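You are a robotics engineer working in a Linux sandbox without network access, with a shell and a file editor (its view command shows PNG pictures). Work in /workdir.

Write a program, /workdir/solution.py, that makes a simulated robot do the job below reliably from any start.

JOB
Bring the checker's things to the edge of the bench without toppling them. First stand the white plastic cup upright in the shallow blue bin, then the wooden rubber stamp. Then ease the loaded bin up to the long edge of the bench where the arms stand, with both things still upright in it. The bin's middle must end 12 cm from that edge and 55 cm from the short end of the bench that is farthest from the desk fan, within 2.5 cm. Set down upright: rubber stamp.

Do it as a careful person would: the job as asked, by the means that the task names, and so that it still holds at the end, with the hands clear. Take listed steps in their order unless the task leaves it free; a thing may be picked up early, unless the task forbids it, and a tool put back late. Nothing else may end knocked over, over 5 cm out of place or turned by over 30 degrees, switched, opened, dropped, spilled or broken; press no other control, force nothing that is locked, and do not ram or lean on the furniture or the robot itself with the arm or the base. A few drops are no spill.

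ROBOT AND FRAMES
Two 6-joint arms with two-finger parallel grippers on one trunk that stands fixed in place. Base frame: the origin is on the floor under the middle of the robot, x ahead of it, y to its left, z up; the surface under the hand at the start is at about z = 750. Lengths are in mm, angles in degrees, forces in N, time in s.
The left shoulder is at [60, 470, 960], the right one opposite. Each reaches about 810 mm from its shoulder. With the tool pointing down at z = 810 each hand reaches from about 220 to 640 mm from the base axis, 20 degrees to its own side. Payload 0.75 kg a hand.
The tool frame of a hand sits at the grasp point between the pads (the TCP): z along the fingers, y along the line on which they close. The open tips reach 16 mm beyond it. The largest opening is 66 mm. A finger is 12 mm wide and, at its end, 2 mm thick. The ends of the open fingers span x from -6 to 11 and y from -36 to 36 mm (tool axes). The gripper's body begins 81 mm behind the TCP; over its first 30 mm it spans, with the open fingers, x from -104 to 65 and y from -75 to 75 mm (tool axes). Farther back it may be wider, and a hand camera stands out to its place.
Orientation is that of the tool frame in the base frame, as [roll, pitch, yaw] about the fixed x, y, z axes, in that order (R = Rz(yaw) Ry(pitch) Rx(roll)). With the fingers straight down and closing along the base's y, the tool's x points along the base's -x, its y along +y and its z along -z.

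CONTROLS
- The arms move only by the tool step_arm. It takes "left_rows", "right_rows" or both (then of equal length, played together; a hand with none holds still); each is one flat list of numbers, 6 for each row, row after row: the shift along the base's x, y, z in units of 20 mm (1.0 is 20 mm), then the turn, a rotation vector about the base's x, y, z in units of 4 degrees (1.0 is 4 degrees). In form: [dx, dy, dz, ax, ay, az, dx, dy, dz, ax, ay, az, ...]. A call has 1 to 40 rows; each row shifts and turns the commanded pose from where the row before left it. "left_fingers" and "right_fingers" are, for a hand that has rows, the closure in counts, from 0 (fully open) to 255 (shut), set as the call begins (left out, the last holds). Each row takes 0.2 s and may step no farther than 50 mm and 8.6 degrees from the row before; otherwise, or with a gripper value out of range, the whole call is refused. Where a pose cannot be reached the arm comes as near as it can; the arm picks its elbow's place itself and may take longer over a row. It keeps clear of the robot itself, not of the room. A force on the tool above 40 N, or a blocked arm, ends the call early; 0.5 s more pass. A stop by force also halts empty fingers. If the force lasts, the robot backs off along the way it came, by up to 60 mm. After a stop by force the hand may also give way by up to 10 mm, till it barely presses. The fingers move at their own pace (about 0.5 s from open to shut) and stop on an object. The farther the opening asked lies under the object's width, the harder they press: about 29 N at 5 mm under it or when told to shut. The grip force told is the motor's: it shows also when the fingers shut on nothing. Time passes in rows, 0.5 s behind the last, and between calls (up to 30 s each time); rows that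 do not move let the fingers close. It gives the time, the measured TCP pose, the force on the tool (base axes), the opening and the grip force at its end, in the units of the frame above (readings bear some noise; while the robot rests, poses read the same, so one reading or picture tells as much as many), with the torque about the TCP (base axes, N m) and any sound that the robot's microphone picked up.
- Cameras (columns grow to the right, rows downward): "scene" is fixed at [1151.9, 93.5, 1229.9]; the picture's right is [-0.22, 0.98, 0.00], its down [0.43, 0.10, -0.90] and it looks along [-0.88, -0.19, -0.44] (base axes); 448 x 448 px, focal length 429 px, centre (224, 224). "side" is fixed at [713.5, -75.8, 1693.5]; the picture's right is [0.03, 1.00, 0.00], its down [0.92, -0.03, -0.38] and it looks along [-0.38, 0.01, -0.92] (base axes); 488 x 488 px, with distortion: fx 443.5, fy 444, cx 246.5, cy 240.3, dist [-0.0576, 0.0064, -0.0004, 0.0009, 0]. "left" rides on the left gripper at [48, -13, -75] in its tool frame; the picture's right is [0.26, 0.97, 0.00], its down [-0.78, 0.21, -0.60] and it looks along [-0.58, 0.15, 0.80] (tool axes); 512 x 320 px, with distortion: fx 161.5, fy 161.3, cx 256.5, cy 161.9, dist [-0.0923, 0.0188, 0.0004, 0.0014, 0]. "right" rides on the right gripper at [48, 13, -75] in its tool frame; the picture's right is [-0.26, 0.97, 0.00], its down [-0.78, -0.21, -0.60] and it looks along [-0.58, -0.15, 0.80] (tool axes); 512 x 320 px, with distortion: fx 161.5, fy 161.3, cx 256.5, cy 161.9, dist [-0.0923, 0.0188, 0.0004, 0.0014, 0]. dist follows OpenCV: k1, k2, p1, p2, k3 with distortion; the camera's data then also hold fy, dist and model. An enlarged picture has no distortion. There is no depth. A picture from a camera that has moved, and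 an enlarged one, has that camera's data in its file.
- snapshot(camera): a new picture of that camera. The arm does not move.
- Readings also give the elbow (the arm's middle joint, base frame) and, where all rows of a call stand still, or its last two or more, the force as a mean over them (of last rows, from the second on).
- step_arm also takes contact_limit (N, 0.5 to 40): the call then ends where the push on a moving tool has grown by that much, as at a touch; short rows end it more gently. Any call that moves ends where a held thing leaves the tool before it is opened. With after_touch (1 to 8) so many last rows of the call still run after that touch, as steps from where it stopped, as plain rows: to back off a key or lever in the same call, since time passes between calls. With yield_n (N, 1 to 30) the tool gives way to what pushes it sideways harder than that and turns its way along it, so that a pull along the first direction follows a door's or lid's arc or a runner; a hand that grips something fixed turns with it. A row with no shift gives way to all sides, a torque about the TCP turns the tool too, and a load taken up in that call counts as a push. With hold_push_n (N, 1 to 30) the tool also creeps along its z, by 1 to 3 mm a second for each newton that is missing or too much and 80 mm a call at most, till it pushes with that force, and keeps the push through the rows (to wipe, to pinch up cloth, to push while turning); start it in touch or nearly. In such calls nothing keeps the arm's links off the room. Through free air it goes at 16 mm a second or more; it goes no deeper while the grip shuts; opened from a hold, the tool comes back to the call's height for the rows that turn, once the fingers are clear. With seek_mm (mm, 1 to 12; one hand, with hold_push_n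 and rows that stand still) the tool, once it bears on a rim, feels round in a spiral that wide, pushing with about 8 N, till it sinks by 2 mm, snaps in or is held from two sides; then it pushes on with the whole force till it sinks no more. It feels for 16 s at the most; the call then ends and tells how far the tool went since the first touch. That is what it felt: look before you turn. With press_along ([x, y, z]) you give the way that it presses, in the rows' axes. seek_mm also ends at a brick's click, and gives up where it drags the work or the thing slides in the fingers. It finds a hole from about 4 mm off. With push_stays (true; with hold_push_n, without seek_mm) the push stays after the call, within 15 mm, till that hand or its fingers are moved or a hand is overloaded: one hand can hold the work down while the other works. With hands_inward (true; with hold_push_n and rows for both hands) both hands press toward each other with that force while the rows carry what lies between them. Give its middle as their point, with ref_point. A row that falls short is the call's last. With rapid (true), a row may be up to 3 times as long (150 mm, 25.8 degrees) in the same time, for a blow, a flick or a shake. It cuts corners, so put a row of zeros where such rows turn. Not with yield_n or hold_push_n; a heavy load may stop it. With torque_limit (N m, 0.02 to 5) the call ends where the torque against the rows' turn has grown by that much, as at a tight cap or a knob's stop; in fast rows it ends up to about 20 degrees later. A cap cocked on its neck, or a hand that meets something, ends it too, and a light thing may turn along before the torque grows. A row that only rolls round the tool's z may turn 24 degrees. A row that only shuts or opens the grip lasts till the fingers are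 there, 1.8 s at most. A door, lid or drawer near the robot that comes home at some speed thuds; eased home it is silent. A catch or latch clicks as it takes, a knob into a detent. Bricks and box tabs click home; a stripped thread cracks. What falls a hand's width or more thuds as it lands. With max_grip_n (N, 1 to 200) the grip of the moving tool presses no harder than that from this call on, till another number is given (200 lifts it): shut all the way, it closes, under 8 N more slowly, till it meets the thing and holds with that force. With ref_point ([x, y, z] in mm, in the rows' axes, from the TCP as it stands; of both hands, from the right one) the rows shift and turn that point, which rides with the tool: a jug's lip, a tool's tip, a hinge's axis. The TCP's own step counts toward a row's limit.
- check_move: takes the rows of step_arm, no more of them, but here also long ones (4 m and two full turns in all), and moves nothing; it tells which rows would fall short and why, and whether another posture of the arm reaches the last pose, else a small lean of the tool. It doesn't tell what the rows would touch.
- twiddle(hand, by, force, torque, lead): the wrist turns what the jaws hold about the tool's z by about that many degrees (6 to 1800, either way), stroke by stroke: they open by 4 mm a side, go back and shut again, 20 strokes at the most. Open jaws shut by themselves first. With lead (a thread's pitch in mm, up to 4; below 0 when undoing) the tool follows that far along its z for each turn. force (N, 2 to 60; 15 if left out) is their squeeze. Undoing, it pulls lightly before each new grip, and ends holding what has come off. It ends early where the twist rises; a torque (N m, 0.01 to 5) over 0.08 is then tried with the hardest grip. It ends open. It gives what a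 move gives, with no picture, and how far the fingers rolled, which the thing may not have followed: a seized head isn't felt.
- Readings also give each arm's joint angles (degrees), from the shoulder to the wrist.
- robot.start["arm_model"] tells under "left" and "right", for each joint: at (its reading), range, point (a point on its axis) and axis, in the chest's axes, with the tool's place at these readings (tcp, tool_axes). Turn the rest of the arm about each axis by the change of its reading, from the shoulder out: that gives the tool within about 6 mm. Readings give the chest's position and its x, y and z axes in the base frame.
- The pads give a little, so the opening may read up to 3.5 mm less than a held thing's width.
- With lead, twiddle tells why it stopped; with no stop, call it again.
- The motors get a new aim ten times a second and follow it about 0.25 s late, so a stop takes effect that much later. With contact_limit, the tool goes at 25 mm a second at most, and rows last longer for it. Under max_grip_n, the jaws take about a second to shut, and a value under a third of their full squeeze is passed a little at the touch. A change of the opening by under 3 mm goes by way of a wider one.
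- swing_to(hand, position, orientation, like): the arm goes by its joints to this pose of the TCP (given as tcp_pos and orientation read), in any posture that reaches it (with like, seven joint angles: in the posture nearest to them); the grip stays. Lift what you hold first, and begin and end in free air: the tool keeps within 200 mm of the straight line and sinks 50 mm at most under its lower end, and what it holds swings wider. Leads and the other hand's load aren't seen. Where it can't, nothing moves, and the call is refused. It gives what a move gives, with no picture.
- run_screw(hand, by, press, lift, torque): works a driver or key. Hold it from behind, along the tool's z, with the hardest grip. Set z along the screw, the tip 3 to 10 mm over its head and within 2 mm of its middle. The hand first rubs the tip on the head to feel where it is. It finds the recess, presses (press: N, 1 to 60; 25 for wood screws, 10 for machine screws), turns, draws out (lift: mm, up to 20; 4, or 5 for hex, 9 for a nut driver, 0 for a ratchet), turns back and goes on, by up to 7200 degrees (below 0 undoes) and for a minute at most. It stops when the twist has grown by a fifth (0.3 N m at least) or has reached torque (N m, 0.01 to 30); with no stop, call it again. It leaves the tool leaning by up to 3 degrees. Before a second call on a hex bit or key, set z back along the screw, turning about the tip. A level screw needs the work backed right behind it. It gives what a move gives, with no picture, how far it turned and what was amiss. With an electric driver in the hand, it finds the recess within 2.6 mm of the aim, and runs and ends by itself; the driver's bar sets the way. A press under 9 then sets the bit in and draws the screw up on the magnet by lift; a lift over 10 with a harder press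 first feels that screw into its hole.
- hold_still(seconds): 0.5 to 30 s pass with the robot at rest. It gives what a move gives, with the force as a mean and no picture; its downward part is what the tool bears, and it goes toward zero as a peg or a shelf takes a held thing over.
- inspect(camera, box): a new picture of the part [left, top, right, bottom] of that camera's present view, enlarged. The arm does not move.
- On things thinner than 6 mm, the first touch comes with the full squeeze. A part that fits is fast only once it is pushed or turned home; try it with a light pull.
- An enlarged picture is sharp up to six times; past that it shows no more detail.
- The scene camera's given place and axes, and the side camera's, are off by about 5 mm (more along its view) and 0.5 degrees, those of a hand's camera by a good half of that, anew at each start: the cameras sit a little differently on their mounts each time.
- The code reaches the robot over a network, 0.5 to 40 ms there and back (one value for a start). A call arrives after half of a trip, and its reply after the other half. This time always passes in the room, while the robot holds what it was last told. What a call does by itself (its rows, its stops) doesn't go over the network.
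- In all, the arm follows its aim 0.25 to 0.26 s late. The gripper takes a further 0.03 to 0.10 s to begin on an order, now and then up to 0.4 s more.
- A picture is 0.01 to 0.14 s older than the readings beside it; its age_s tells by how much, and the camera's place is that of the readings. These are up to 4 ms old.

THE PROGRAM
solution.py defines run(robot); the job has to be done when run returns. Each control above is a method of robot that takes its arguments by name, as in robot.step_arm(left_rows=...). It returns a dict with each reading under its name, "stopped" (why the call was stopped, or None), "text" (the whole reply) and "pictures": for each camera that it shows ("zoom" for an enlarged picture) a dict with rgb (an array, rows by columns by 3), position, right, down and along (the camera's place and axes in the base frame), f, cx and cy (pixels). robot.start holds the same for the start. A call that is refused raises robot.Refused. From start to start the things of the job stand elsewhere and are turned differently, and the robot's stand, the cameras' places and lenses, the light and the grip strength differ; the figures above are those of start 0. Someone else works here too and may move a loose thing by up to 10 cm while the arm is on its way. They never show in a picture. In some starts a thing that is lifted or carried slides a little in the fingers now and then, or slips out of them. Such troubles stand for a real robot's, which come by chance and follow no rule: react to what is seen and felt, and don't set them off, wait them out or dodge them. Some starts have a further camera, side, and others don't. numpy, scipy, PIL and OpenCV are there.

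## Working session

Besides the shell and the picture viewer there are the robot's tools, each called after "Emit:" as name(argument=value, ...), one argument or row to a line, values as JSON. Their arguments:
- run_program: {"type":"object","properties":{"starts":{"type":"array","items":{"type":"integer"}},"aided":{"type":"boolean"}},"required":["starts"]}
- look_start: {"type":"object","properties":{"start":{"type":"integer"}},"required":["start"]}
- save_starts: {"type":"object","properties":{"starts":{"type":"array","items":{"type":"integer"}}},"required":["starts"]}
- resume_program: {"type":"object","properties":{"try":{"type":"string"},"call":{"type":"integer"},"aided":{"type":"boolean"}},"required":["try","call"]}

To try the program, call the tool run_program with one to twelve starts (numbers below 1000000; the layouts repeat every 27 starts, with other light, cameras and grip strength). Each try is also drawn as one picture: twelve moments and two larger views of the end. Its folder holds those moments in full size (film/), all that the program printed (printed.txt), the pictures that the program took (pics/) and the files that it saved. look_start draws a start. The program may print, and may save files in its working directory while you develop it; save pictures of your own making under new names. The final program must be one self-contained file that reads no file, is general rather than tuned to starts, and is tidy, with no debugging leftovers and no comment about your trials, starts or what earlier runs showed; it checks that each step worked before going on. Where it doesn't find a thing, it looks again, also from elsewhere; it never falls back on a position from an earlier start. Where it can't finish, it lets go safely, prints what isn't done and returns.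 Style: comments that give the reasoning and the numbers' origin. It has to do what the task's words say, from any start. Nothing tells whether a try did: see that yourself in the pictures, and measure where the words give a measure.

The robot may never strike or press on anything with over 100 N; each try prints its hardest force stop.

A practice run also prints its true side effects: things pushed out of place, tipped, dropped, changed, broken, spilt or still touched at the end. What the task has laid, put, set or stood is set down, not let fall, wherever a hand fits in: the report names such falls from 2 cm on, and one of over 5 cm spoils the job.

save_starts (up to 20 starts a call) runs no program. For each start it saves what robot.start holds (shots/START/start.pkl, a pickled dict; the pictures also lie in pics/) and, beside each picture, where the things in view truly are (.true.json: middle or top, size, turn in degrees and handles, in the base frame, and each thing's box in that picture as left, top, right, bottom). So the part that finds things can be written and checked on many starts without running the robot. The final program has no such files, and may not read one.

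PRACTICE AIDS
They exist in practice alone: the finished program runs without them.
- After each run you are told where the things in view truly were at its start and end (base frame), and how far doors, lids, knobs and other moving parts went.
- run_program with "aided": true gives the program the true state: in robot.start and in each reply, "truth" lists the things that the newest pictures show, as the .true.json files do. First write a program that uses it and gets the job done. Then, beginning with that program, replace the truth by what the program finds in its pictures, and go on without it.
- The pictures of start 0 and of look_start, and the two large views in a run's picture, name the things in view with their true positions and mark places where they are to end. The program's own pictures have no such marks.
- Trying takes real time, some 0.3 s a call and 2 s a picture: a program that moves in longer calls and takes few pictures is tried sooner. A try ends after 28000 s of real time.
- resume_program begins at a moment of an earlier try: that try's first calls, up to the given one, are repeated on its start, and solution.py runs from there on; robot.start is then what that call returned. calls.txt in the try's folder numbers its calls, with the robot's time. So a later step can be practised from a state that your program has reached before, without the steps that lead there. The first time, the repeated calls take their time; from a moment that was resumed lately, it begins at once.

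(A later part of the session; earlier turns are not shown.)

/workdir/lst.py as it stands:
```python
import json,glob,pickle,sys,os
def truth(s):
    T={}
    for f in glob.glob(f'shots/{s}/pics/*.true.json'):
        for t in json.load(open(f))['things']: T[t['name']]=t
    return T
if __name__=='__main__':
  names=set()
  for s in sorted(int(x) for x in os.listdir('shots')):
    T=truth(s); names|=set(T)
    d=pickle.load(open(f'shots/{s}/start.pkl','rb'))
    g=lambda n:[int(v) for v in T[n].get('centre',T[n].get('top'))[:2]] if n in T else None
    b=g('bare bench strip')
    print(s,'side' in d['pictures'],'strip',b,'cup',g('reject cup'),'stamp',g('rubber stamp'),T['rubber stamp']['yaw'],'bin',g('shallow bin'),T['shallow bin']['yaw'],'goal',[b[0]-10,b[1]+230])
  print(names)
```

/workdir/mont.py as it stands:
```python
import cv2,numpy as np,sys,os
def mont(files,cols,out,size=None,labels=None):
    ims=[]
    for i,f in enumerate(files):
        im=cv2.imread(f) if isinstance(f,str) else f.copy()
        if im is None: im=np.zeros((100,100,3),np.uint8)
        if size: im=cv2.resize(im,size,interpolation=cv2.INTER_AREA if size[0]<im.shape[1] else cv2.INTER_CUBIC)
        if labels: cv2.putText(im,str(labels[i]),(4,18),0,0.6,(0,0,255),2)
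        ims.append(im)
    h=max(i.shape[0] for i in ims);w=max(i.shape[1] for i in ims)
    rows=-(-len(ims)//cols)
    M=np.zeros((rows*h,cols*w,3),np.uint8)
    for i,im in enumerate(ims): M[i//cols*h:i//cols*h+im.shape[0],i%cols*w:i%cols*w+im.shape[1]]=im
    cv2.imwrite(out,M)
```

View /workdir/v/a.png

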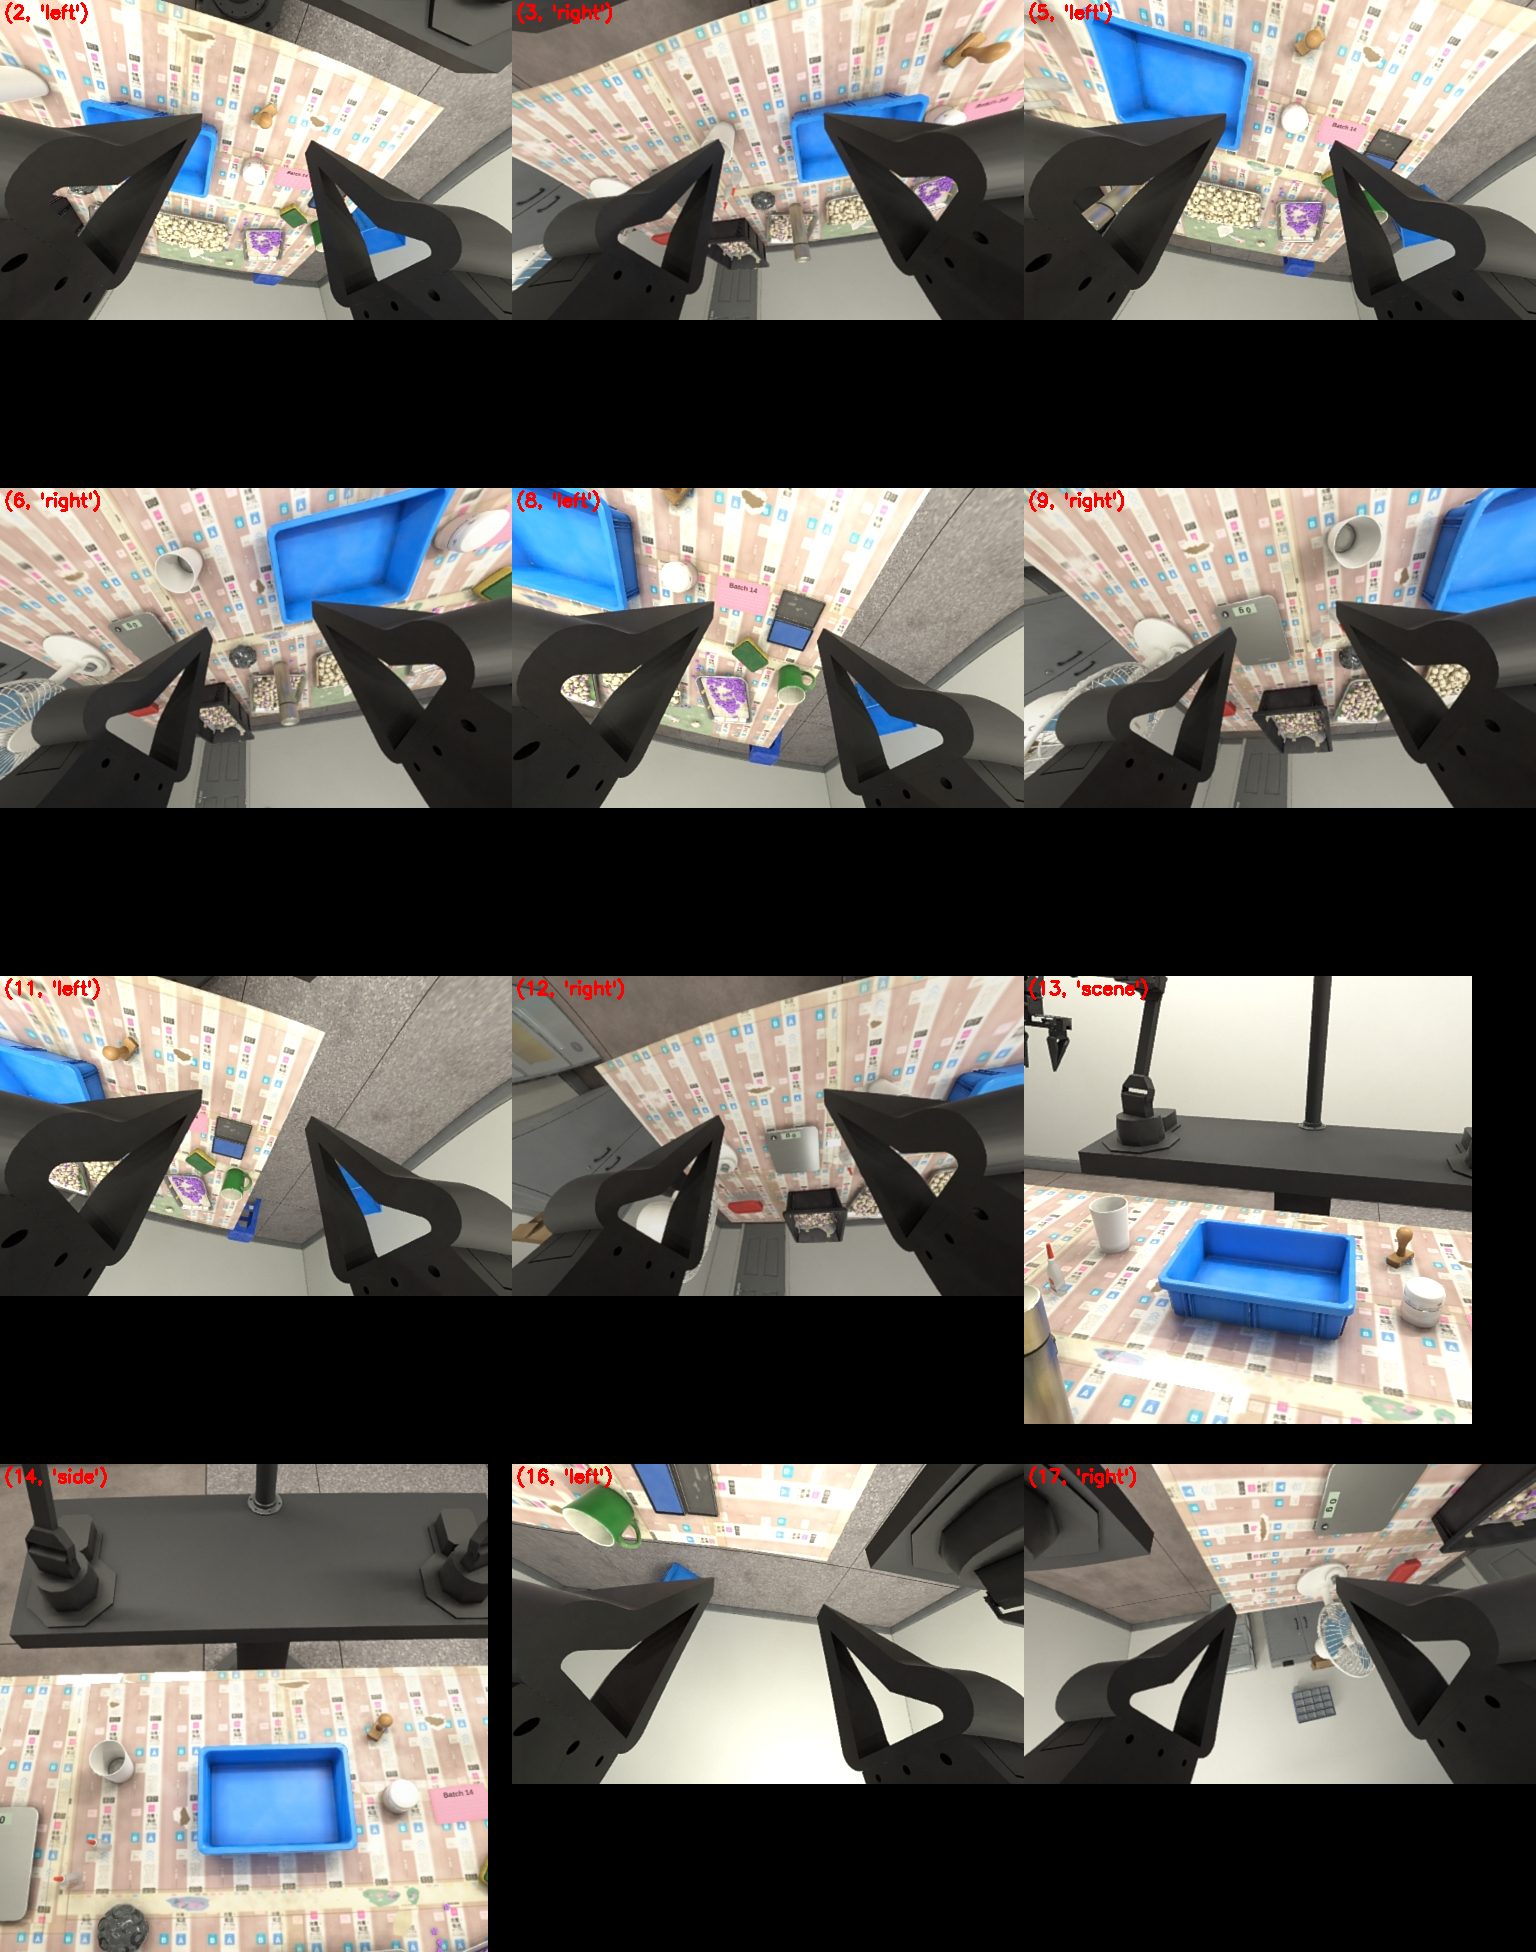

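View /workdir/v/b.png

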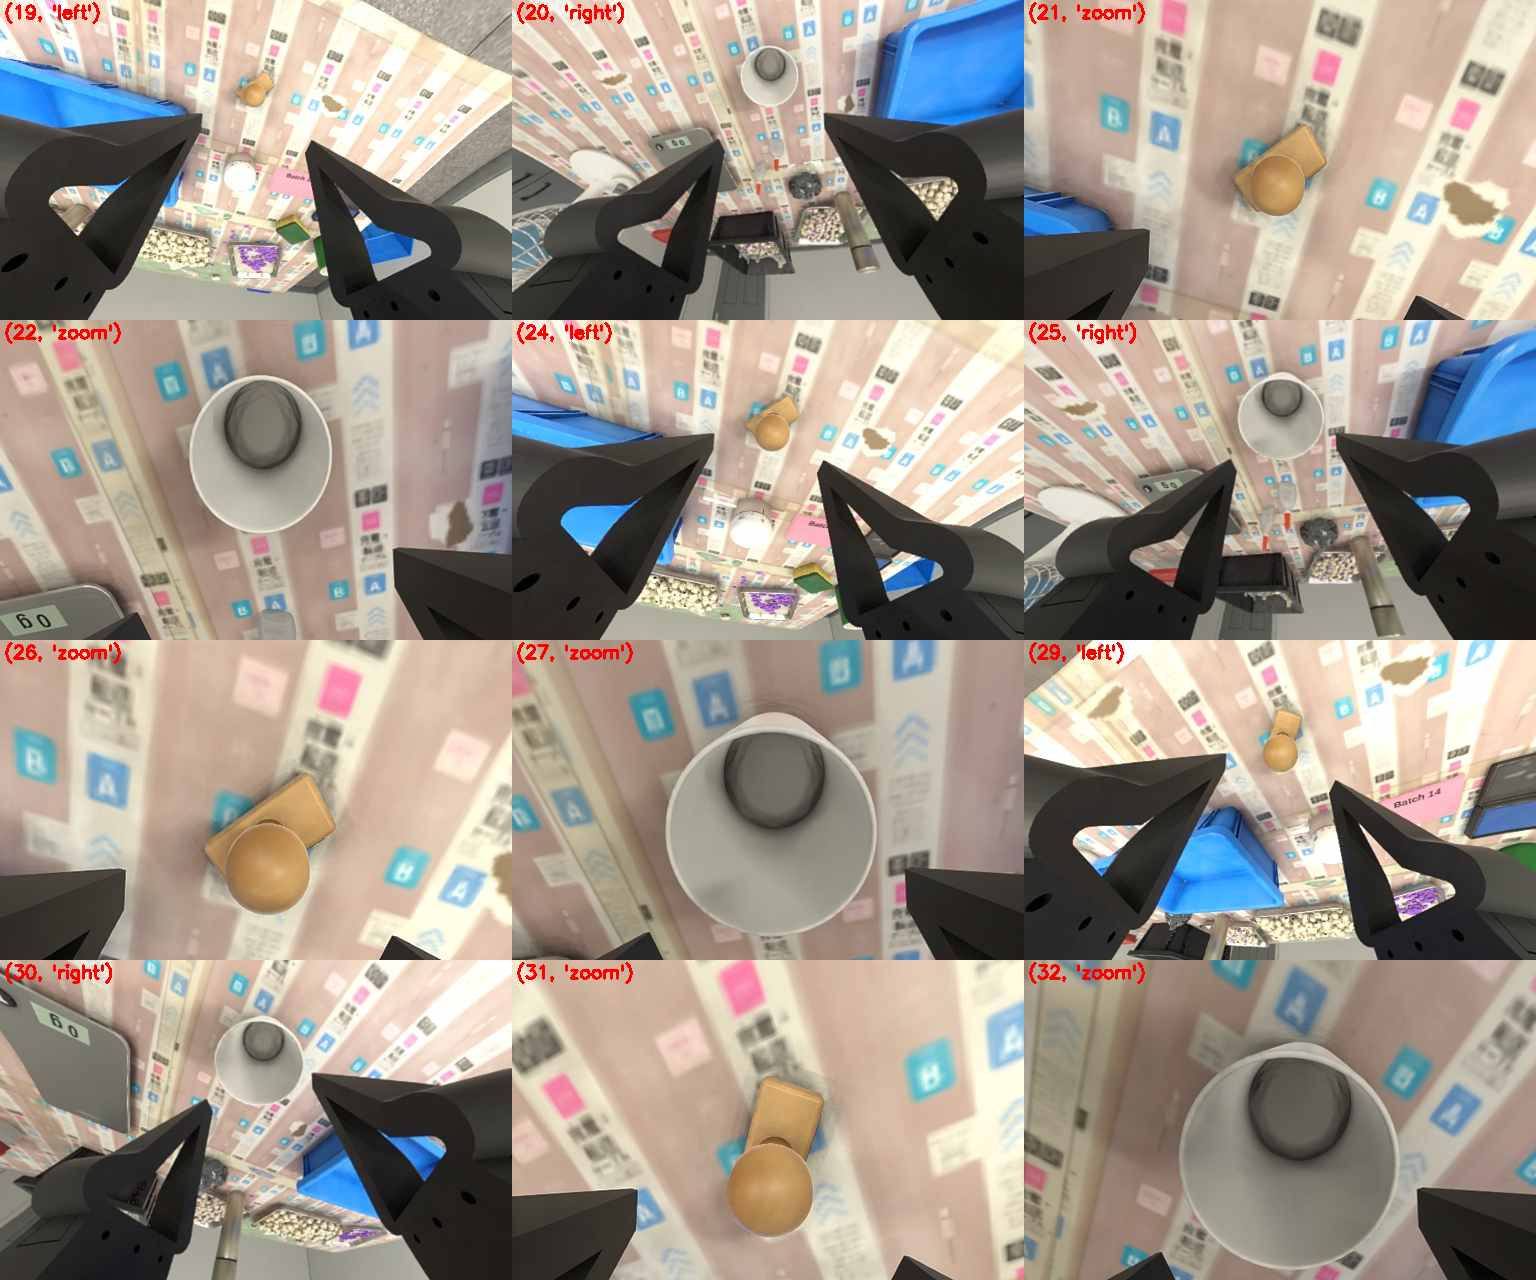

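View /workdir/v/c.png

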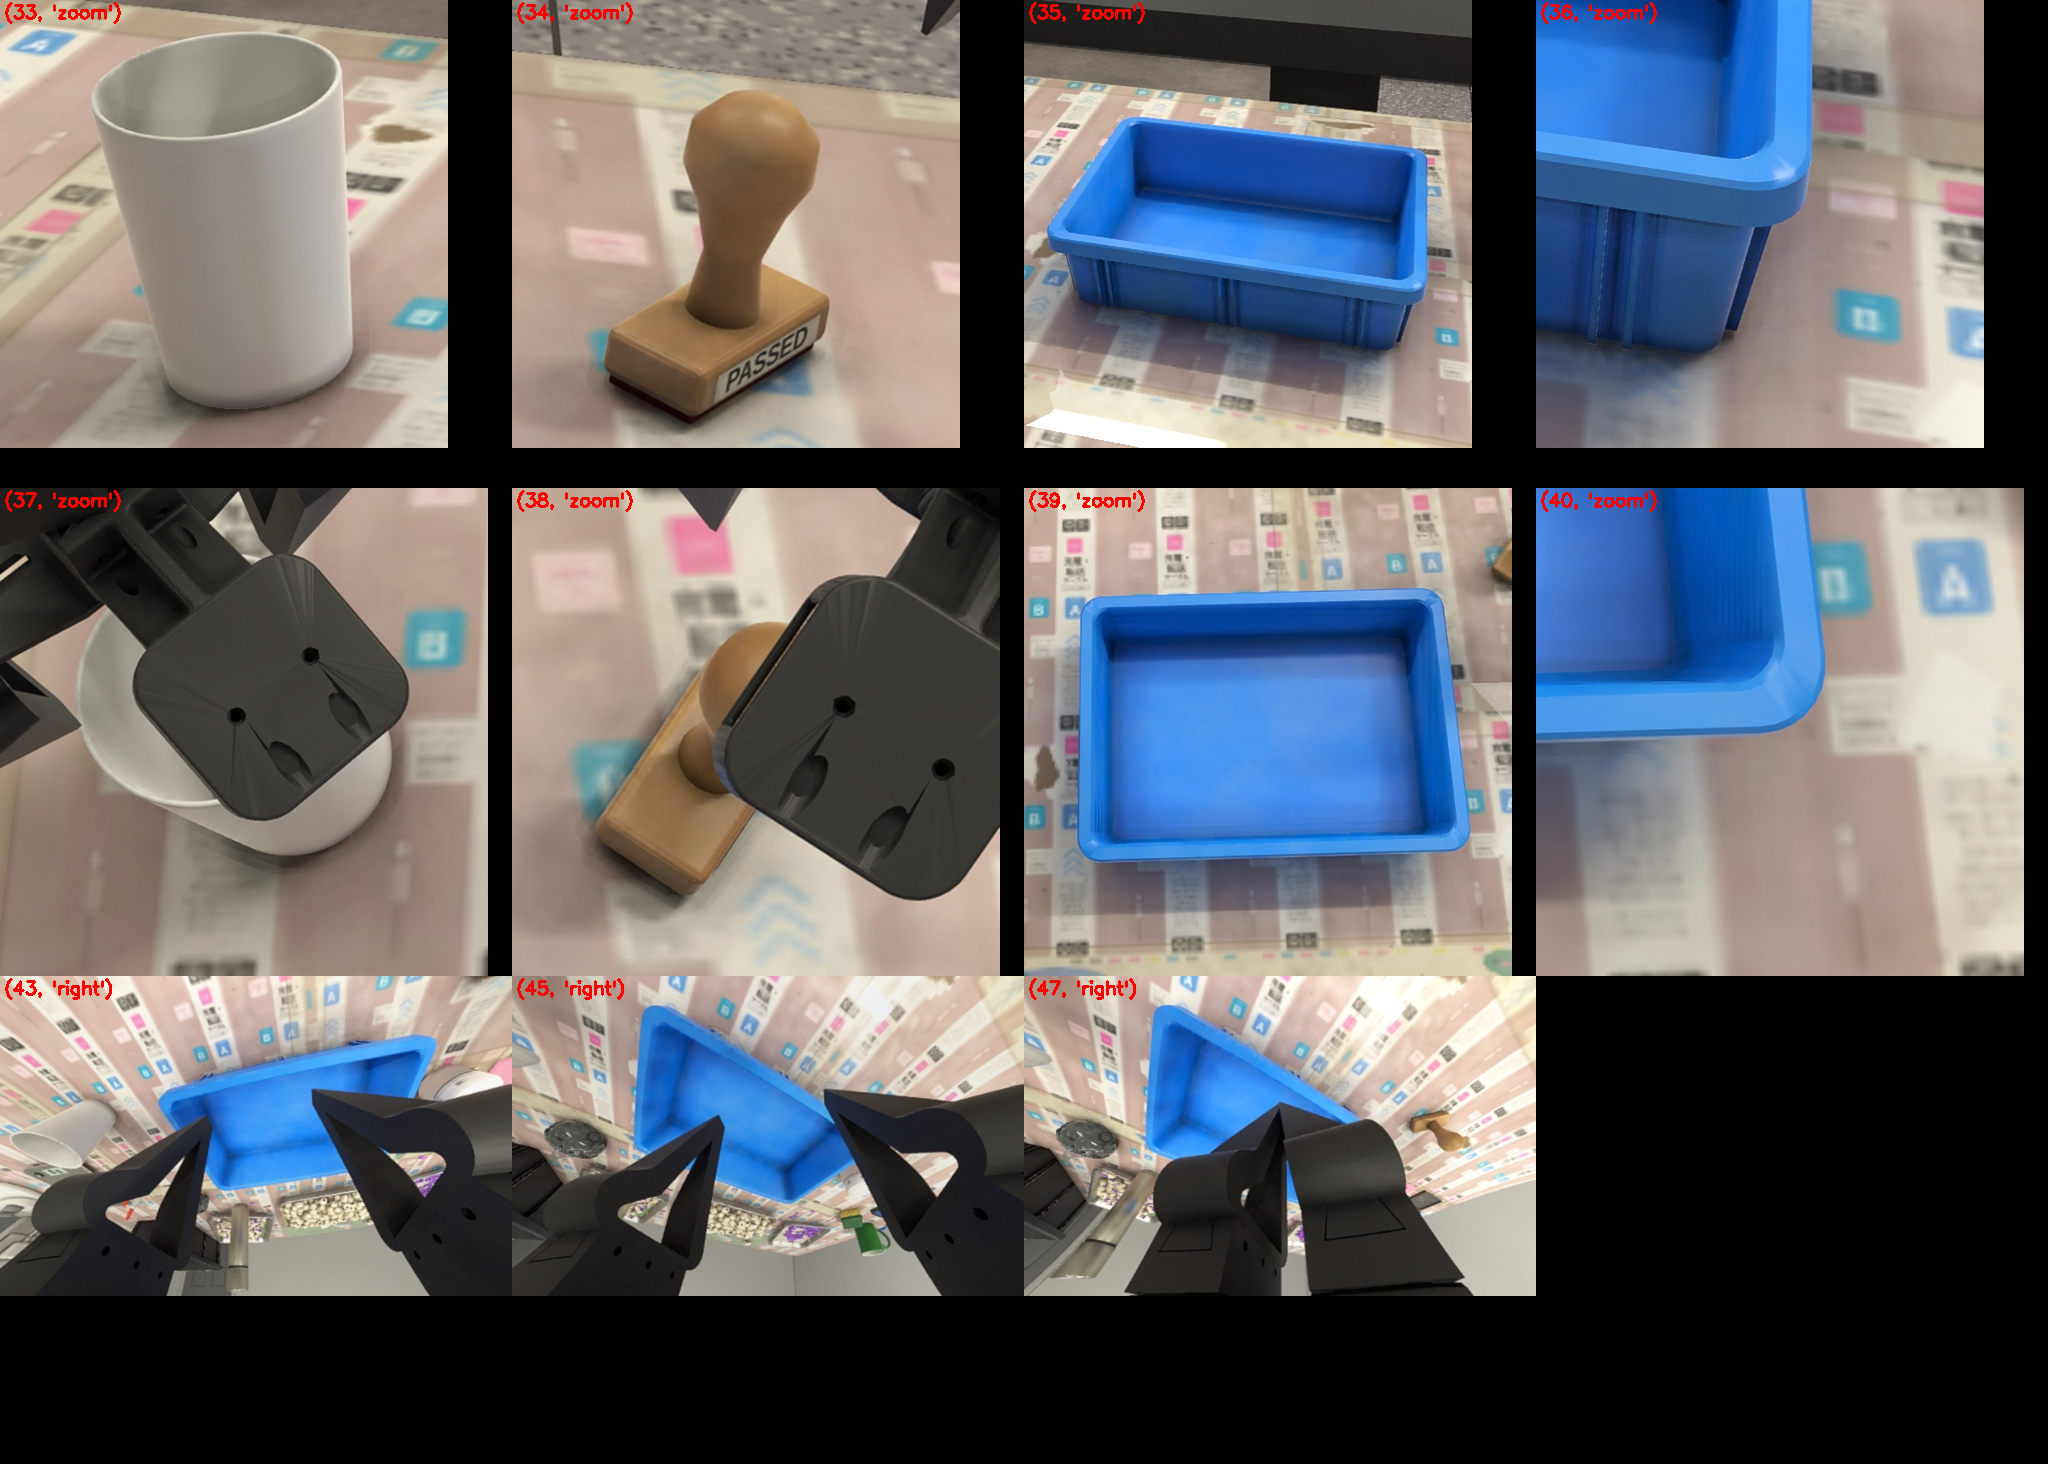

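```bash
mkdir -p /workdir/src; cd /workdir; cat > src/p1_views.py <<'E'
import itertools

import cv2
import numpy as np
from scipy import ndimage, optimize
from scipy.spatial.transform import Rotation

BENCH_Z = 750.0
UP = np.array([0.0, 0.0, 1.0])


def unit(v):
    return v / np.linalg.norm(v, axis=-1, keepdims=True)


def turn(rotvec):
    return Rotation.from_rotvec(rotvec).as_matrix()


def rotvec_of(matrix):
    return Rotation.from_matrix(matrix).as_rotvec()


def disc(radius):
    return cv2.getStructuringElement(cv2.MORPH_ELLIPSE, (2 * radius + 1, 2 * radius + 1))


def opened(mask, radius):
    return cv2.morphologyEx(mask.astype(np.uint8), cv2.MORPH_OPEN, disc(radius)) > 0


def grown(mask, radius):
    return cv2.dilate(mask.astype(np.uint8), disc(radius)) > 0


def sample(image, uv):
    """Bilinear values of an image at pixel places of any array shape."""
    flat = uv.reshape(-1, 2).astype(np.float32)
    count = len(flat)
    # cv2.remap takes maps of under 32767 columns, so the list is folded.
    folded = np.pad(flat, ((0, -count % 1024), (0, 0))).reshape(-1, 1024, 2)
    out = cv2.remap(image, folded, None, cv2.INTER_LINEAR, borderMode=cv2.BORDER_REPLICATE)
    return out.reshape((-1,) + image.shape[2:])[:count].reshape(uv.shape[:-1] + image.shape[2:])


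class View:
    """A picture, the pose that was read for its camera (C0, R0) and the true one (C, R)."""

    def __init__(self, picture, camera):
        self.camera = camera
        self.rgb = np.ascontiguousarray(picture["rgb"])
        self.f = np.array([picture["f"], picture.get("fy", picture["f"])], float)
        # The given centre counts from a pixel's corner, OpenCV from its middle.
        self.centre = np.array([picture["cx"], picture["cy"]], float) - 0.5
        self.dist = np.array(picture.get("dist", np.zeros(5)), float)
        u, _, vt = np.linalg.svd(np.array([picture[k] for k in ("right", "down", "along")], float).T)
        self.C0, self.R0 = np.array(picture["position"], float), u @ vt
        self.C, self.R = self.C0.copy(), self.R0.copy()
        self.size = np.array(self.rgb.shape[1::-1])
        self._classify()

    def _classify(self):
        """Marks the black robot and the blue bin, and balances the colours on the rest."""
        rgb = self.rgb.astype(np.float32) + 1
        level = np.percentile(rgb.reshape(-1, 3), 85, axis=0)
        self.blue = opened((rgb[..., 2] > 1.9 * rgb[..., 0]) & (rgb[..., 2] > 60), 2)
        self.dark = opened(rgb.max(2) < 0.36 * level.max(), 3) & ~self.blue
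        self.free = ~grown(self.dark | opened(self.blue, 7), 2)

    def project(self, points):
        local = (np.asarray(points, float) - self.C) @ self.R
        xy = np.clip(local[..., :2] / np.maximum(local[..., 2:], 1e-3), -4, 4)
        x, y = xy[..., 0], xy[..., 1]
        k1, k2, p1, p2, k3 = self.dist
        r2 = x * x + y * y
        gain = 1 + r2 * (k1 + r2 * (k2 + r2 * k3))
        bent = np.stack([x * gain + 2 * p1 * x * y + p2 * (r2 + 2 * x * x),
                         y * gain + 2 * p2 * x * y + p1 * (r2 + 2 * y * y)], -1)
        return bent * self.f + self.centre

    def rays(self, uv):
        """Unit rays in the camera's own axes."""
        K = np.array([[self.f[0], 0, self.centre[0]], [0, self.f[1], self.centre[1]], [0, 0, 1]])
        xy = cv2.undistortPoints(np.asarray(uv, float).reshape(-1, 1, 2), K, self.dist).reshape(-1, 2)
        return unit(np.c_[xy, np.ones(len(xy))])

    def at_height(self, uv, z):
        rays = self.rays(uv) @ self.R.T
        return self.C + rays * ((z - self.C[2]) / rays[:, 2:])

    def inside(self, uv, margin=0):
        return ((uv >= margin) & (uv <= self.size - 1 - margin)).all(-1)

    def shows(self, uv, mask):
        index = np.clip(np.rint(uv), 0, self.size - 1).astype(int)
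        return self.inside(uv) & mask[index[..., 1], index[..., 0]]
E
cat > src/p2_map.py <<'E'


# The plan is a picture of the bench top from straight above: rows along x, columns along y.
CELL = 2.0
PLAN_ORIGIN = np.array([100.0, -1000.0])
PLAN_SHAPE = (400, 1000)
PATCH = 10


def plan_points(z=BENCH_Z):
    rows, columns = np.indices(PLAN_SHAPE)
    return np.dstack([PLAN_ORIGIN[0] + CELL * rows, PLAN_ORIGIN[1] + CELL * columns, np.full(PLAN_SHAPE, z)])


def plan_to_base(cells):
    cells = np.asarray(cells, float).reshape(-1, 2)
    return np.c_[PLAN_ORIGIN + CELL * cells[:, ::-1], np.full(len(cells), BENCH_Z)]


class Plan:
    """A view laid flat on the bench top."""
    POINTS = plan_points()

    def __init__(self, view):
        uv = view.project(self.POINTS).astype(np.float32)
        steps = [np.linalg.norm(np.gradient(uv, axis=axis), axis=2) for axis in (0, 1)]
        self.sharpness = np.minimum(*steps) / CELL
        self.valid = view.shows(uv, view.free) & (self.sharpness > 1 / 7)
        self.rgb = cv2.remap(view.rgb, uv, None, cv2.INTER_LINEAR).astype(np.float32)
        weight = self.valid.astype(np.float32)[..., None]
        mean = cv2.blur(self.rgb * weight, (25, 25)) / (cv2.blur(weight, (25, 25))[..., None] + 1e-3)
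        self.detail = cv2.GaussianBlur((self.rgb / (mean + 10) - mean / (mean + 10)) * weight, (0, 0), 0.8)


def match_plans(a, b, reach, most=150):
    """Places on plan a and the same places on plan b, sought up to `reach` mm apart."""
    span = int(reach / CELL)
    usable = cv2.blur((a.valid & b.valid).astype(np.float32), (2 * PATCH + 1,) * 2) > 0.9
    border = PATCH + span
    usable[:border] = usable[-border:] = usable[:, :border] = usable[:, -border:] = False
    corners = cv2.goodFeaturesToTrack(a.detail[..., 1], most, 0.01, 9, mask=usable.astype(np.uint8), blockSize=9)
    here, there = [], []
    for u, v in ([] if corners is None else corners.reshape(-1, 2).astype(int)):
        patch = a.detail[v - PATCH:v + PATCH + 1, u - PATCH:u + PATCH + 1]
        window = b.detail[v - border:v + border + 1, u - border:u + border + 1]
        score = cv2.matchTemplate(window, patch, cv2.TM_CCOEFF_NORMED)
        _, best, _, (i, j) = cv2.minMaxLoc(score)
        if best > 0.6 and 0 < i < 2 * span and 0 < j < 2 * span:
            here.append((u, v))
            there.append((u - span + i + peak_offset(score[j, i - 1:i + 2]),
                          v - span + j + peak_offset(score[j - 1:j + 2, i])))
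    if len(here) < 10:
        return np.zeros((0, 3)), np.zeros((0, 3))
    here, there = np.array(here, float), np.array(there)
    _, good = cv2.findHomography(here, there, cv2.RANSAC, 1.2)
    good = np.zeros(len(here), bool) if good is None or good.sum() < 10 else good.ravel() > 0
    return plan_to_base(here[good]), plan_to_base(there[good])


def peak_offset(three):
    bend = three[0] - 2 * three[1] + three[2]
    return 0.5 * (three[0] - three[2]) / bend if bend < 0 else 0.0


def ground_and_slope(view, rays):
    """Where camera rays meet the bench, the slope of that by the camera's shift and turn, and its blur."""
    d = rays @ view.R.T
    arm = d * ((BENCH_Z - view.C[2]) / d[:, 2:])
    by_shift = np.eye(3)[:2] - (d[:, :2] / d[:, 2:])[:, :, None] * UP
    by_turn = np.cross(arm[:, None, :], by_shift)
    blur = np.linalg.norm(arm, axis=1) / view.f[0] * rays[:, 2] / np.sqrt(np.abs(d[:, 2]))
    return (view.C + arm)[:, :2], np.concatenate([by_shift, by_turn], 2), blur


def adjust(views, ties):
    """Bundle adjustment of the views' poses on the flat bench."""
    slot = {id(view): slice(6 * k, 6 * k + 6) for k, view in enumerate(views)}
    for step in range(12):
        normal, pull = np.zeros((6 * len(views),) * 2), np.zeros(6 * len(views))
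        for view in views:
            own = slot[id(view)]
            trust = np.repeat([6.0, np.radians(3.0 if view.camera in ("left", "right") else 0.5)], 3) ** -2.0
            normal[own, own] += np.diag(trust)
            pull[own] -= trust * np.r_[view.C - view.C0, rotvec_of(view.R @ view.R0.T)]
        for a, rays_a, b, rays_b in ties:
            place, slope, blur = ground_and_slope(a, rays_a)
            slopes = [(a, slope)]
            if b is None:
                other = rays_b[:, :2]
            else:
                other, slope, blur_b = ground_and_slope(b, rays_b)
                slopes.append((b, -slope))
                blur = np.hypot(blur, blur_b)
            miss = place - other
            sigma = 0.3 + 0.25 * blur
            weight = sigma ** -2 / (1 + (miss ** 2).sum(1) / (sigma * max(1.5, 20 / 2 ** step)) ** 2)
            for view, slope in slopes:
                pull[slot[id(view)]] -= np.einsum("n,nij,ni->j", weight, slope, miss)
                for second, second_slope in slopes:
                    normal[slot[id(view)], slot[id(second)]] += np.einsum("n,nij,nik->jk", weight, slope, second_slope)
        change = np.linalg.solve(normal, pull)
        for view in views:
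            shift, twist = change[slot[id(view)]].reshape(2, 3)
            view.C, view.R = view.C + shift, turn(twist) @ view.R


def rays_to(view, points):
    return unit(points - view.C) @ view.R


def tie_views(views, reach, same_camera=False):
    plans = [Plan(view) for view in views]
    ties = []
    for (a, plan_a), (b, plan_b) in itertools.combinations(zip(views, plans), 2):
        if same_camera and a.camera != b.camera:
            continue
        here, there = match_plans(plan_a, plan_b, reach, 80)
        if len(here):
            ties.append((a, rays_to(a, here), b, rays_to(b, there)))
    adjust(views, ties)
    return ties
E
cat > t1.py <<'E'
exec(open('src/p1_views.py').read()+open('src/p2_map.py').read())
import pickle,sys,time
np.set_printoptions(precision=1,suppress=True,linewidth=200)
from mont import mont
from lst import truth
for s in (0,6,15,19):
    L=pickle.load(open(f'runs/005_start{s}/log.pkl','rb'))
    V=[View(p,c) for n,k,r in L for c,p in r['pictures'].items() if c!='zoom' and not(n=='start' and c in('scene','side'))]
    V=V[:-1]
    t=time.time()
    for reach,same in((24,True),(24,False),(8,False)):
        ties=tie_views(V,reach,same); print(len(ties),sum(len(x[1]) for x in ties),round(time.time()-t,1),end='; ')
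    print()
    for v in sorted(V,key=lambda v:v.camera):
        n=sum(len(x[1]) for x in ties if v in(x[0],x[2]))
        e=np.concatenate([np.linalg.norm(ground_and_slope(a,ra)[0]-ground_and_slope(b,rb)[0],axis=1) for a,ra,b,rb in ties if v in(a,b)]+[[0]])
        print(s,v.camera,v.C0,v.C-v.C0,np.degrees(rotvec_of(v.R@v.R0.T)),n,round(np.median(e),2))
    pickle.dump([(v.C,v.R) for v in V],open(f'v/poses{s}.pkl','wb'))
E
python3 t1.py
```

```text
63 2594 6.4; 169 7887 17.0; 177 8247 25.0; 
0 left [ 285.6  102.3 1063.9] [ 7.4 -1.2 -5. ] [-1.4  2.5  2.4] 932 0.26
0 left [ 283.8  180.6 1151.6] [ 5.9 -2.5 -6.4] [-1.7  2.3  1.8] 942 0.29
0 left [ 427.7  192.9 1160.5] [ 6.  -0.4 -5.9] [-2.1  1.8  1. ] 889 0.35
0 left [ 437.2  436.8 1147.9] [ 3.7 -4.3 -7.1] [-2.9  0.6  1.7] 518 0.41
0 left [ 249.9  552.  1167.9] [ 5.8 -8.8 -9.4] [-3.  -0.7  1.8] 598 0.29
0 left [ 392.3  367.  1117.7] [ 0.9  0.6 -7.2] [-2.9  0.9  2. ] 199 0.34
0 left [ 347.9  223.7 1044.9] [ 5.7 -2.4 -5.1] [-2.1  1.9  2.8] 803 0.3
0 left [349.9 216.5 956.5] [ 6.  -2.4 -4.1] [-1.9  1.8  3.4] 642 0.34
0 left [353.3 254.6 952.3] [ 3.9 -4.4 -5.1] [-1.8  1.7  3.5] 602 0.44
0 right [ 279.6 -119.1 1104.3] [-6.   3.5 -7.3] [ 0.8 -5.3  2.4] 1115 0.24
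0 right [ 285.2 -181.4 1150.3] [-4.3  3.6 -7.6] [ 0.1 -5.4  2. ] 1130 0.24
0 right [ 427.7 -189.  1163.5] [-6.4  4.1 -8.8] [-1.  -5.3  1. ] 882 0.26
0 right [ 432.8 -437.7 1146.3] [-2.2  1.2 -6.8] [-4.  -4.1  1.9] 653 0.23
0 right [ 255.6 -547.2 1160.5] [-1.4 -5.2 -4.4] [-5.5 -2.2  1.9] 706 0.22
0 right [ 393.6 -369.1 1122.4] [-3.9  4.8 -1.1] [-2.4 -4.2  4.1] 565 0.26
0 right [ 428.7 -329.  1075.8] [-3.   1.7 -7.5] [-2.7 -4.9  2.7] 666 0.22
0 right [ 426.8 -330.7  989.5] [-2.8  1.3 -6.6] [-2.4 -4.8  3.8] 633 0.29
0 right [ 428.2 -363.5  980.9] [ 0.5  3.1 -4.5] [-2.3 -4.9  3.8] 705 0.44
0 right [403.7 -41.6 995.9] [-9.5  4.  -7.1] [ 0.3 -5.4  2.2] 676 0.37
0 right [411.1 -76.5 993.5] [-7.6  5.6 -6.9] [ 0.2 -5.5  2.1] 672 0.47
0 scene [1151.9   93.5 1229.9] [-1.1  1.   0.3] [ 0.1 -0.   0.5] 799 0.39
0 side [ 713.5  -75.8 1693.5] [ 2.6 -3.2 -4.3] [0.2 0.  0.3] 1167 0.27
61 3131 5.9; 163 8134 15.9; 170 8619 23.6; 
6 left [ 371.8  185.7 1039.5] [ 4.  -3.2 -0.7] [-1.4  1.2  2.8] 846 0.22
6 left [ 286.6  186.1 1148.8] [ 4.2 -2.7 -1.1] [-1.3  1.4  2.4] 1039 0.24
6 left [ 428.   188.5 1163.2] [ 3.5 -1.7 -1.8] [-1.4  1.1  1.9] 909 0.26
6 left [ 437.8  438.1 1147.8] [ 3.5 -4.5 -2.9] [-1.7  0.3  2.3] 572 0.28
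6 left [ 251.6  550.7 1165.7] [ 5.2 -7.6 -3.4] [-1.6 -0.4  2.3] 675 0.24
6 left [ 394.   369.3 1120.8] [ 3.2 -0.7 -2.1] [-2.1 -0.1  2.4] 352 0.28
6 left [ 258.1  182.2 1042.9] [ 4.5 -3.8 -0.6] [-1.2  1.4  3. ] 834 0.26
6 left [260.1 176.8 956.8] [ 4.8 -4.2  0.9] [-1.1  1.3  3.4] 642 0.26
6 left [260.8 213.1 952.1] [ 2.3 -5.7 -0.3] [-1.   1.2  3.4] 525 0.28
6 right [ 288.2 -100.4 1089.3] [-3.5  2.3 -7. ] [-2.4 -2.8  3.3] 1137 0.23
6 right [ 286.8 -182.5 1151.2] [-2.6  3.1 -7.4] [-2.7 -2.5  2.9] 1140 0.21
6 right [ 428.  -191.4 1161.8] [-5.   6.  -6.6] [-3.1 -1.9  2. ] 905 0.21
6 right [ 438.5 -435.2 1145.9] [-4.1  6.  -3.9] [-3.8 -0.4  2.8] 772 0.22
6 right [ 251.1 -552.2 1165.2] [-3.2  4.2 -2.4] [-3.7  1.1  2.9] 743 0.24
6 right [ 393.7 -367.8 1119.6] [ 0.2  8.3 -4. ] [-3.7 -0.2  3.2] 537 0.29
6 right [ 248.  -191.8 1074.9] [-2.2  1.4 -6.5] [-2.5 -2.6  3.9] 1016 0.22
6 right [ 250.2 -186.5  988.9] [-3.2  0.5 -5.5] [-2.3 -2.4  4.8] 840 0.25
6 right [ 251.  -222.8  984. ] [-0.  -1.3 -3.8] [-2.3 -2.4  4.8] 569 0.3
6 right [389.4 -21.9 990.8] [-6.   3.2 -6.3] [-2.5 -2.6  2.8] 738 0.32
6 right [392.6 -55.8 993.5] [-4.2  1.4 -4.6] [-2.5 -2.8  2.7] 703 0.52
6 scene [1051.6 -409.2 1038.6] [-3.2  0.2  2.1] [-0.4 -0.1  0.2] 409 0.28
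6 side [ 175.7  -38.  1719.4] [ 1.9 -1.2 -5.5] [-0.2 -0.  -0. ] 1335 0.17
80 3139 6.0; 180 7832 16.3; 181 7804 24.4; 
15 left [ 284.8  109.3 1090.2] [-4.2 -1.6 -4.6] [-0.  -2.3 -0.4] 984 0.23
15 left [ 285.4  183.9 1150.9] [-3.1 -1.8 -5.7] [ 0.3 -2.4 -0.2] 953 0.22
15 left [ 426.4  191.7 1163.5] [-4.7 -3.1 -6.4] [ 0.7 -2.1  0.3] 599 0.34
15 left [ 437.8  437.4 1145.4] [-2.5 -4.2 -5.3] [ 1.8 -1.4 -0.1] 398 0.44
15 left [ 249.   550.4 1164.9] [-1.1 -2.  -4.3] [ 2.3 -0.6 -0.2] 515 0.26
15 left [ 392.4  370.1 1121.4] [ 1.8 -3.  -3.5] [ 1.5 -1.9 -1. ] 200 0.35
15 left [ 267.9   90.1 1042.3] [-4.6 -1.5 -4. ] [-0.2 -2.3 -0.7] 845 0.22
15 left [267.4  84.4 956.1] [-4.8 -1.7 -3. ] [-0.3 -2.2 -1.1] 622 0.24
15 left [270.  119.2 953.4] [-5.4 -0.4 -3.3] [-0.5 -2.1 -1.1] 552 0.4
15 right [ 419.5 -282.7 1051.9] [ 2.  -0.8 -3.3] [ 3.3  3.6 -1.4] 664 0.21
15 right [ 285.7 -184.7 1147.8] [ 4.  -3.2 -3.7] [ 1.6  4.6 -0.4] 1062 0.23
15 right [ 428.6 -187.6 1164.8] [ 3.2 -6.5 -4.2] [2.2 3.9 1. ] 970 0.26
15 right [ 438.4 -437.6 1145.9] [ 0.7  1.1 -6. ] [ 4.5  2.3 -0.1] 737 0.23
15 right [ 249.6 -548.  1164.7] [ 4.3  8.9 -8.7] [ 5.2  0.4 -0.3] 791 0.22
15 right [ 395.  -368.1 1121.8] [-2.   0.8 -9.8] [ 3.4  3.8 -2.1] 600 0.29
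15 right [ 286.6 -391.1 1075.5] [ 2.2  5.3 -4.6] [ 3.9  3.  -1.6] 793 0.2
15 right [ 279.7 -392.7  989.4] [ 2.5  5.8 -3.7] [ 3.4  2.9 -2.8] 651 0.24
15 right [ 283.2 -425.5  982.4] [ 1.9  6.6 -5.8] [ 3.5  2.9 -2.9] 592 0.26
15 right [405.2 -86.6 992.1] [ 5.6 -5.6 -1.2] [ 1.7  4.5 -1. ] 659 0.27
15 right [ 409.9 -121.8  994. ] [ 6.  -4.5 -2.8] [ 1.8  4.4 -1. ] 704 0.42
15 scene [1073.4 -582.8 1203.2] [-2.7  3.9 -3. ] [ 0.1 -0.3 -0.5] 599 0.29
15 side [ 154.3   33.3 1761.8] [ 1.   7.6 -1.3] [ 0.1 -0.  -0.1] 1118 0.26
60 2922 6.2; 174 8205 17.4; 190 9528 26.9; 
19 left [ 297.1   71.5 1110.4] [ 1.2 -4.7 -7.9] [-2.8 -0.2  4.7] 1126 0.22
19 left [ 285.1  184.9 1151.6] [ 1.6 -5.6 -9. ] [-2.7 -0.6  4.8] 1066 0.23
19 left [ 426.4  189.4 1162.9] [  1.6  -3.9 -10. ] [-2.4 -1.1  4.5] 880 0.26
19 left [ 440.7  435.8 1146.1] [  2.7  -4.7 -11. ] [-1.2 -2.1  4.7] 613 0.31
19 left [ 248.1  551.4 1165.3] [  4.7  -4.  -11.5] [-0.2 -2.4  4.8] 685 0.23
19 left [ 396.9  365.9 1120.8] [ 0.8  0.3 -6.8] [-2.4 -3.6  3.1] 209 0.36
19 left [ 385.4  201.3 1042.6] [ 1.9 -5.3 -9. ] [-2.4 -1.   5. ] 891 0.26
19 left [386.3 195.5 957.3] [ 2.  -5.7 -7.9] [-2.4 -1.   5.3] 780 0.32
19 left [388.  230.7 952. ] [ 0.2 -8.4 -9.5] [-2.3 -1.1  5.3] 819 0.35
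19 right [ 300.9 -218.4 1134.6] [-1.4  3.3  3.4] [ 2.6  1.3 -1.7] 1153 0.23
19 right [ 280.2 -189.3 1156.4] [-1.3  2.7  3.5] [ 2.5  1.6 -1.6] 1181 0.23
19 right [ 431.9 -184.7 1154. ] [-2.3 -0.2  2.4] [ 2.5  0.9 -0.9] 1166 0.24
19 right [ 438.1 -440.9 1146.9] [-2.6  2.8  1.1] [ 2.5 -0.4 -1.5] 810 0.22
19 right [ 250.4 -550.2 1164. ] [-1.3  5.6 -0.2] [ 2.  -1.3 -1.5] 808 0.22
19 right [ 394.4 -369.6 1120.8] [ 2.5  6.9 -1.8] [ 3.1 -0.1 -1.4] 646 0.23
19 right [ 256.7 -262.1 1079.7] [-1.1  4.8  3.7] [ 2.6  1.3 -2.3] 1026 0.22
19 right [ 256.9 -261.   985.5] [-0.8  5.5  4.2] [ 2.3  1.1 -3. ] 668 0.25
19 right [ 258.4 -296.2  982.1] [-3.   2.9  2.7] [ 2.1  1.  -3. ] 679 0.37
19 right [ 402.4 -181.9  997.7] [-1.   2.5  4.1] [ 2.6  1.1 -2.4] 772 0.2
19 right [ 406.6 -220.5  992.8] [-3.  -0.2  2.3] [ 2.3  0.9 -2.5] 833 0.43
19 scene [1272.2 -716.7 1321.6] [-2.9  7.6 -4.1] [0.4 0.2 0.2] 932 0.31
19 side [ 444.9  290.6 1710.6] [ 1.7 -2.2 -5.7] [0.1 0.4 0.2] 1313 0.2
```

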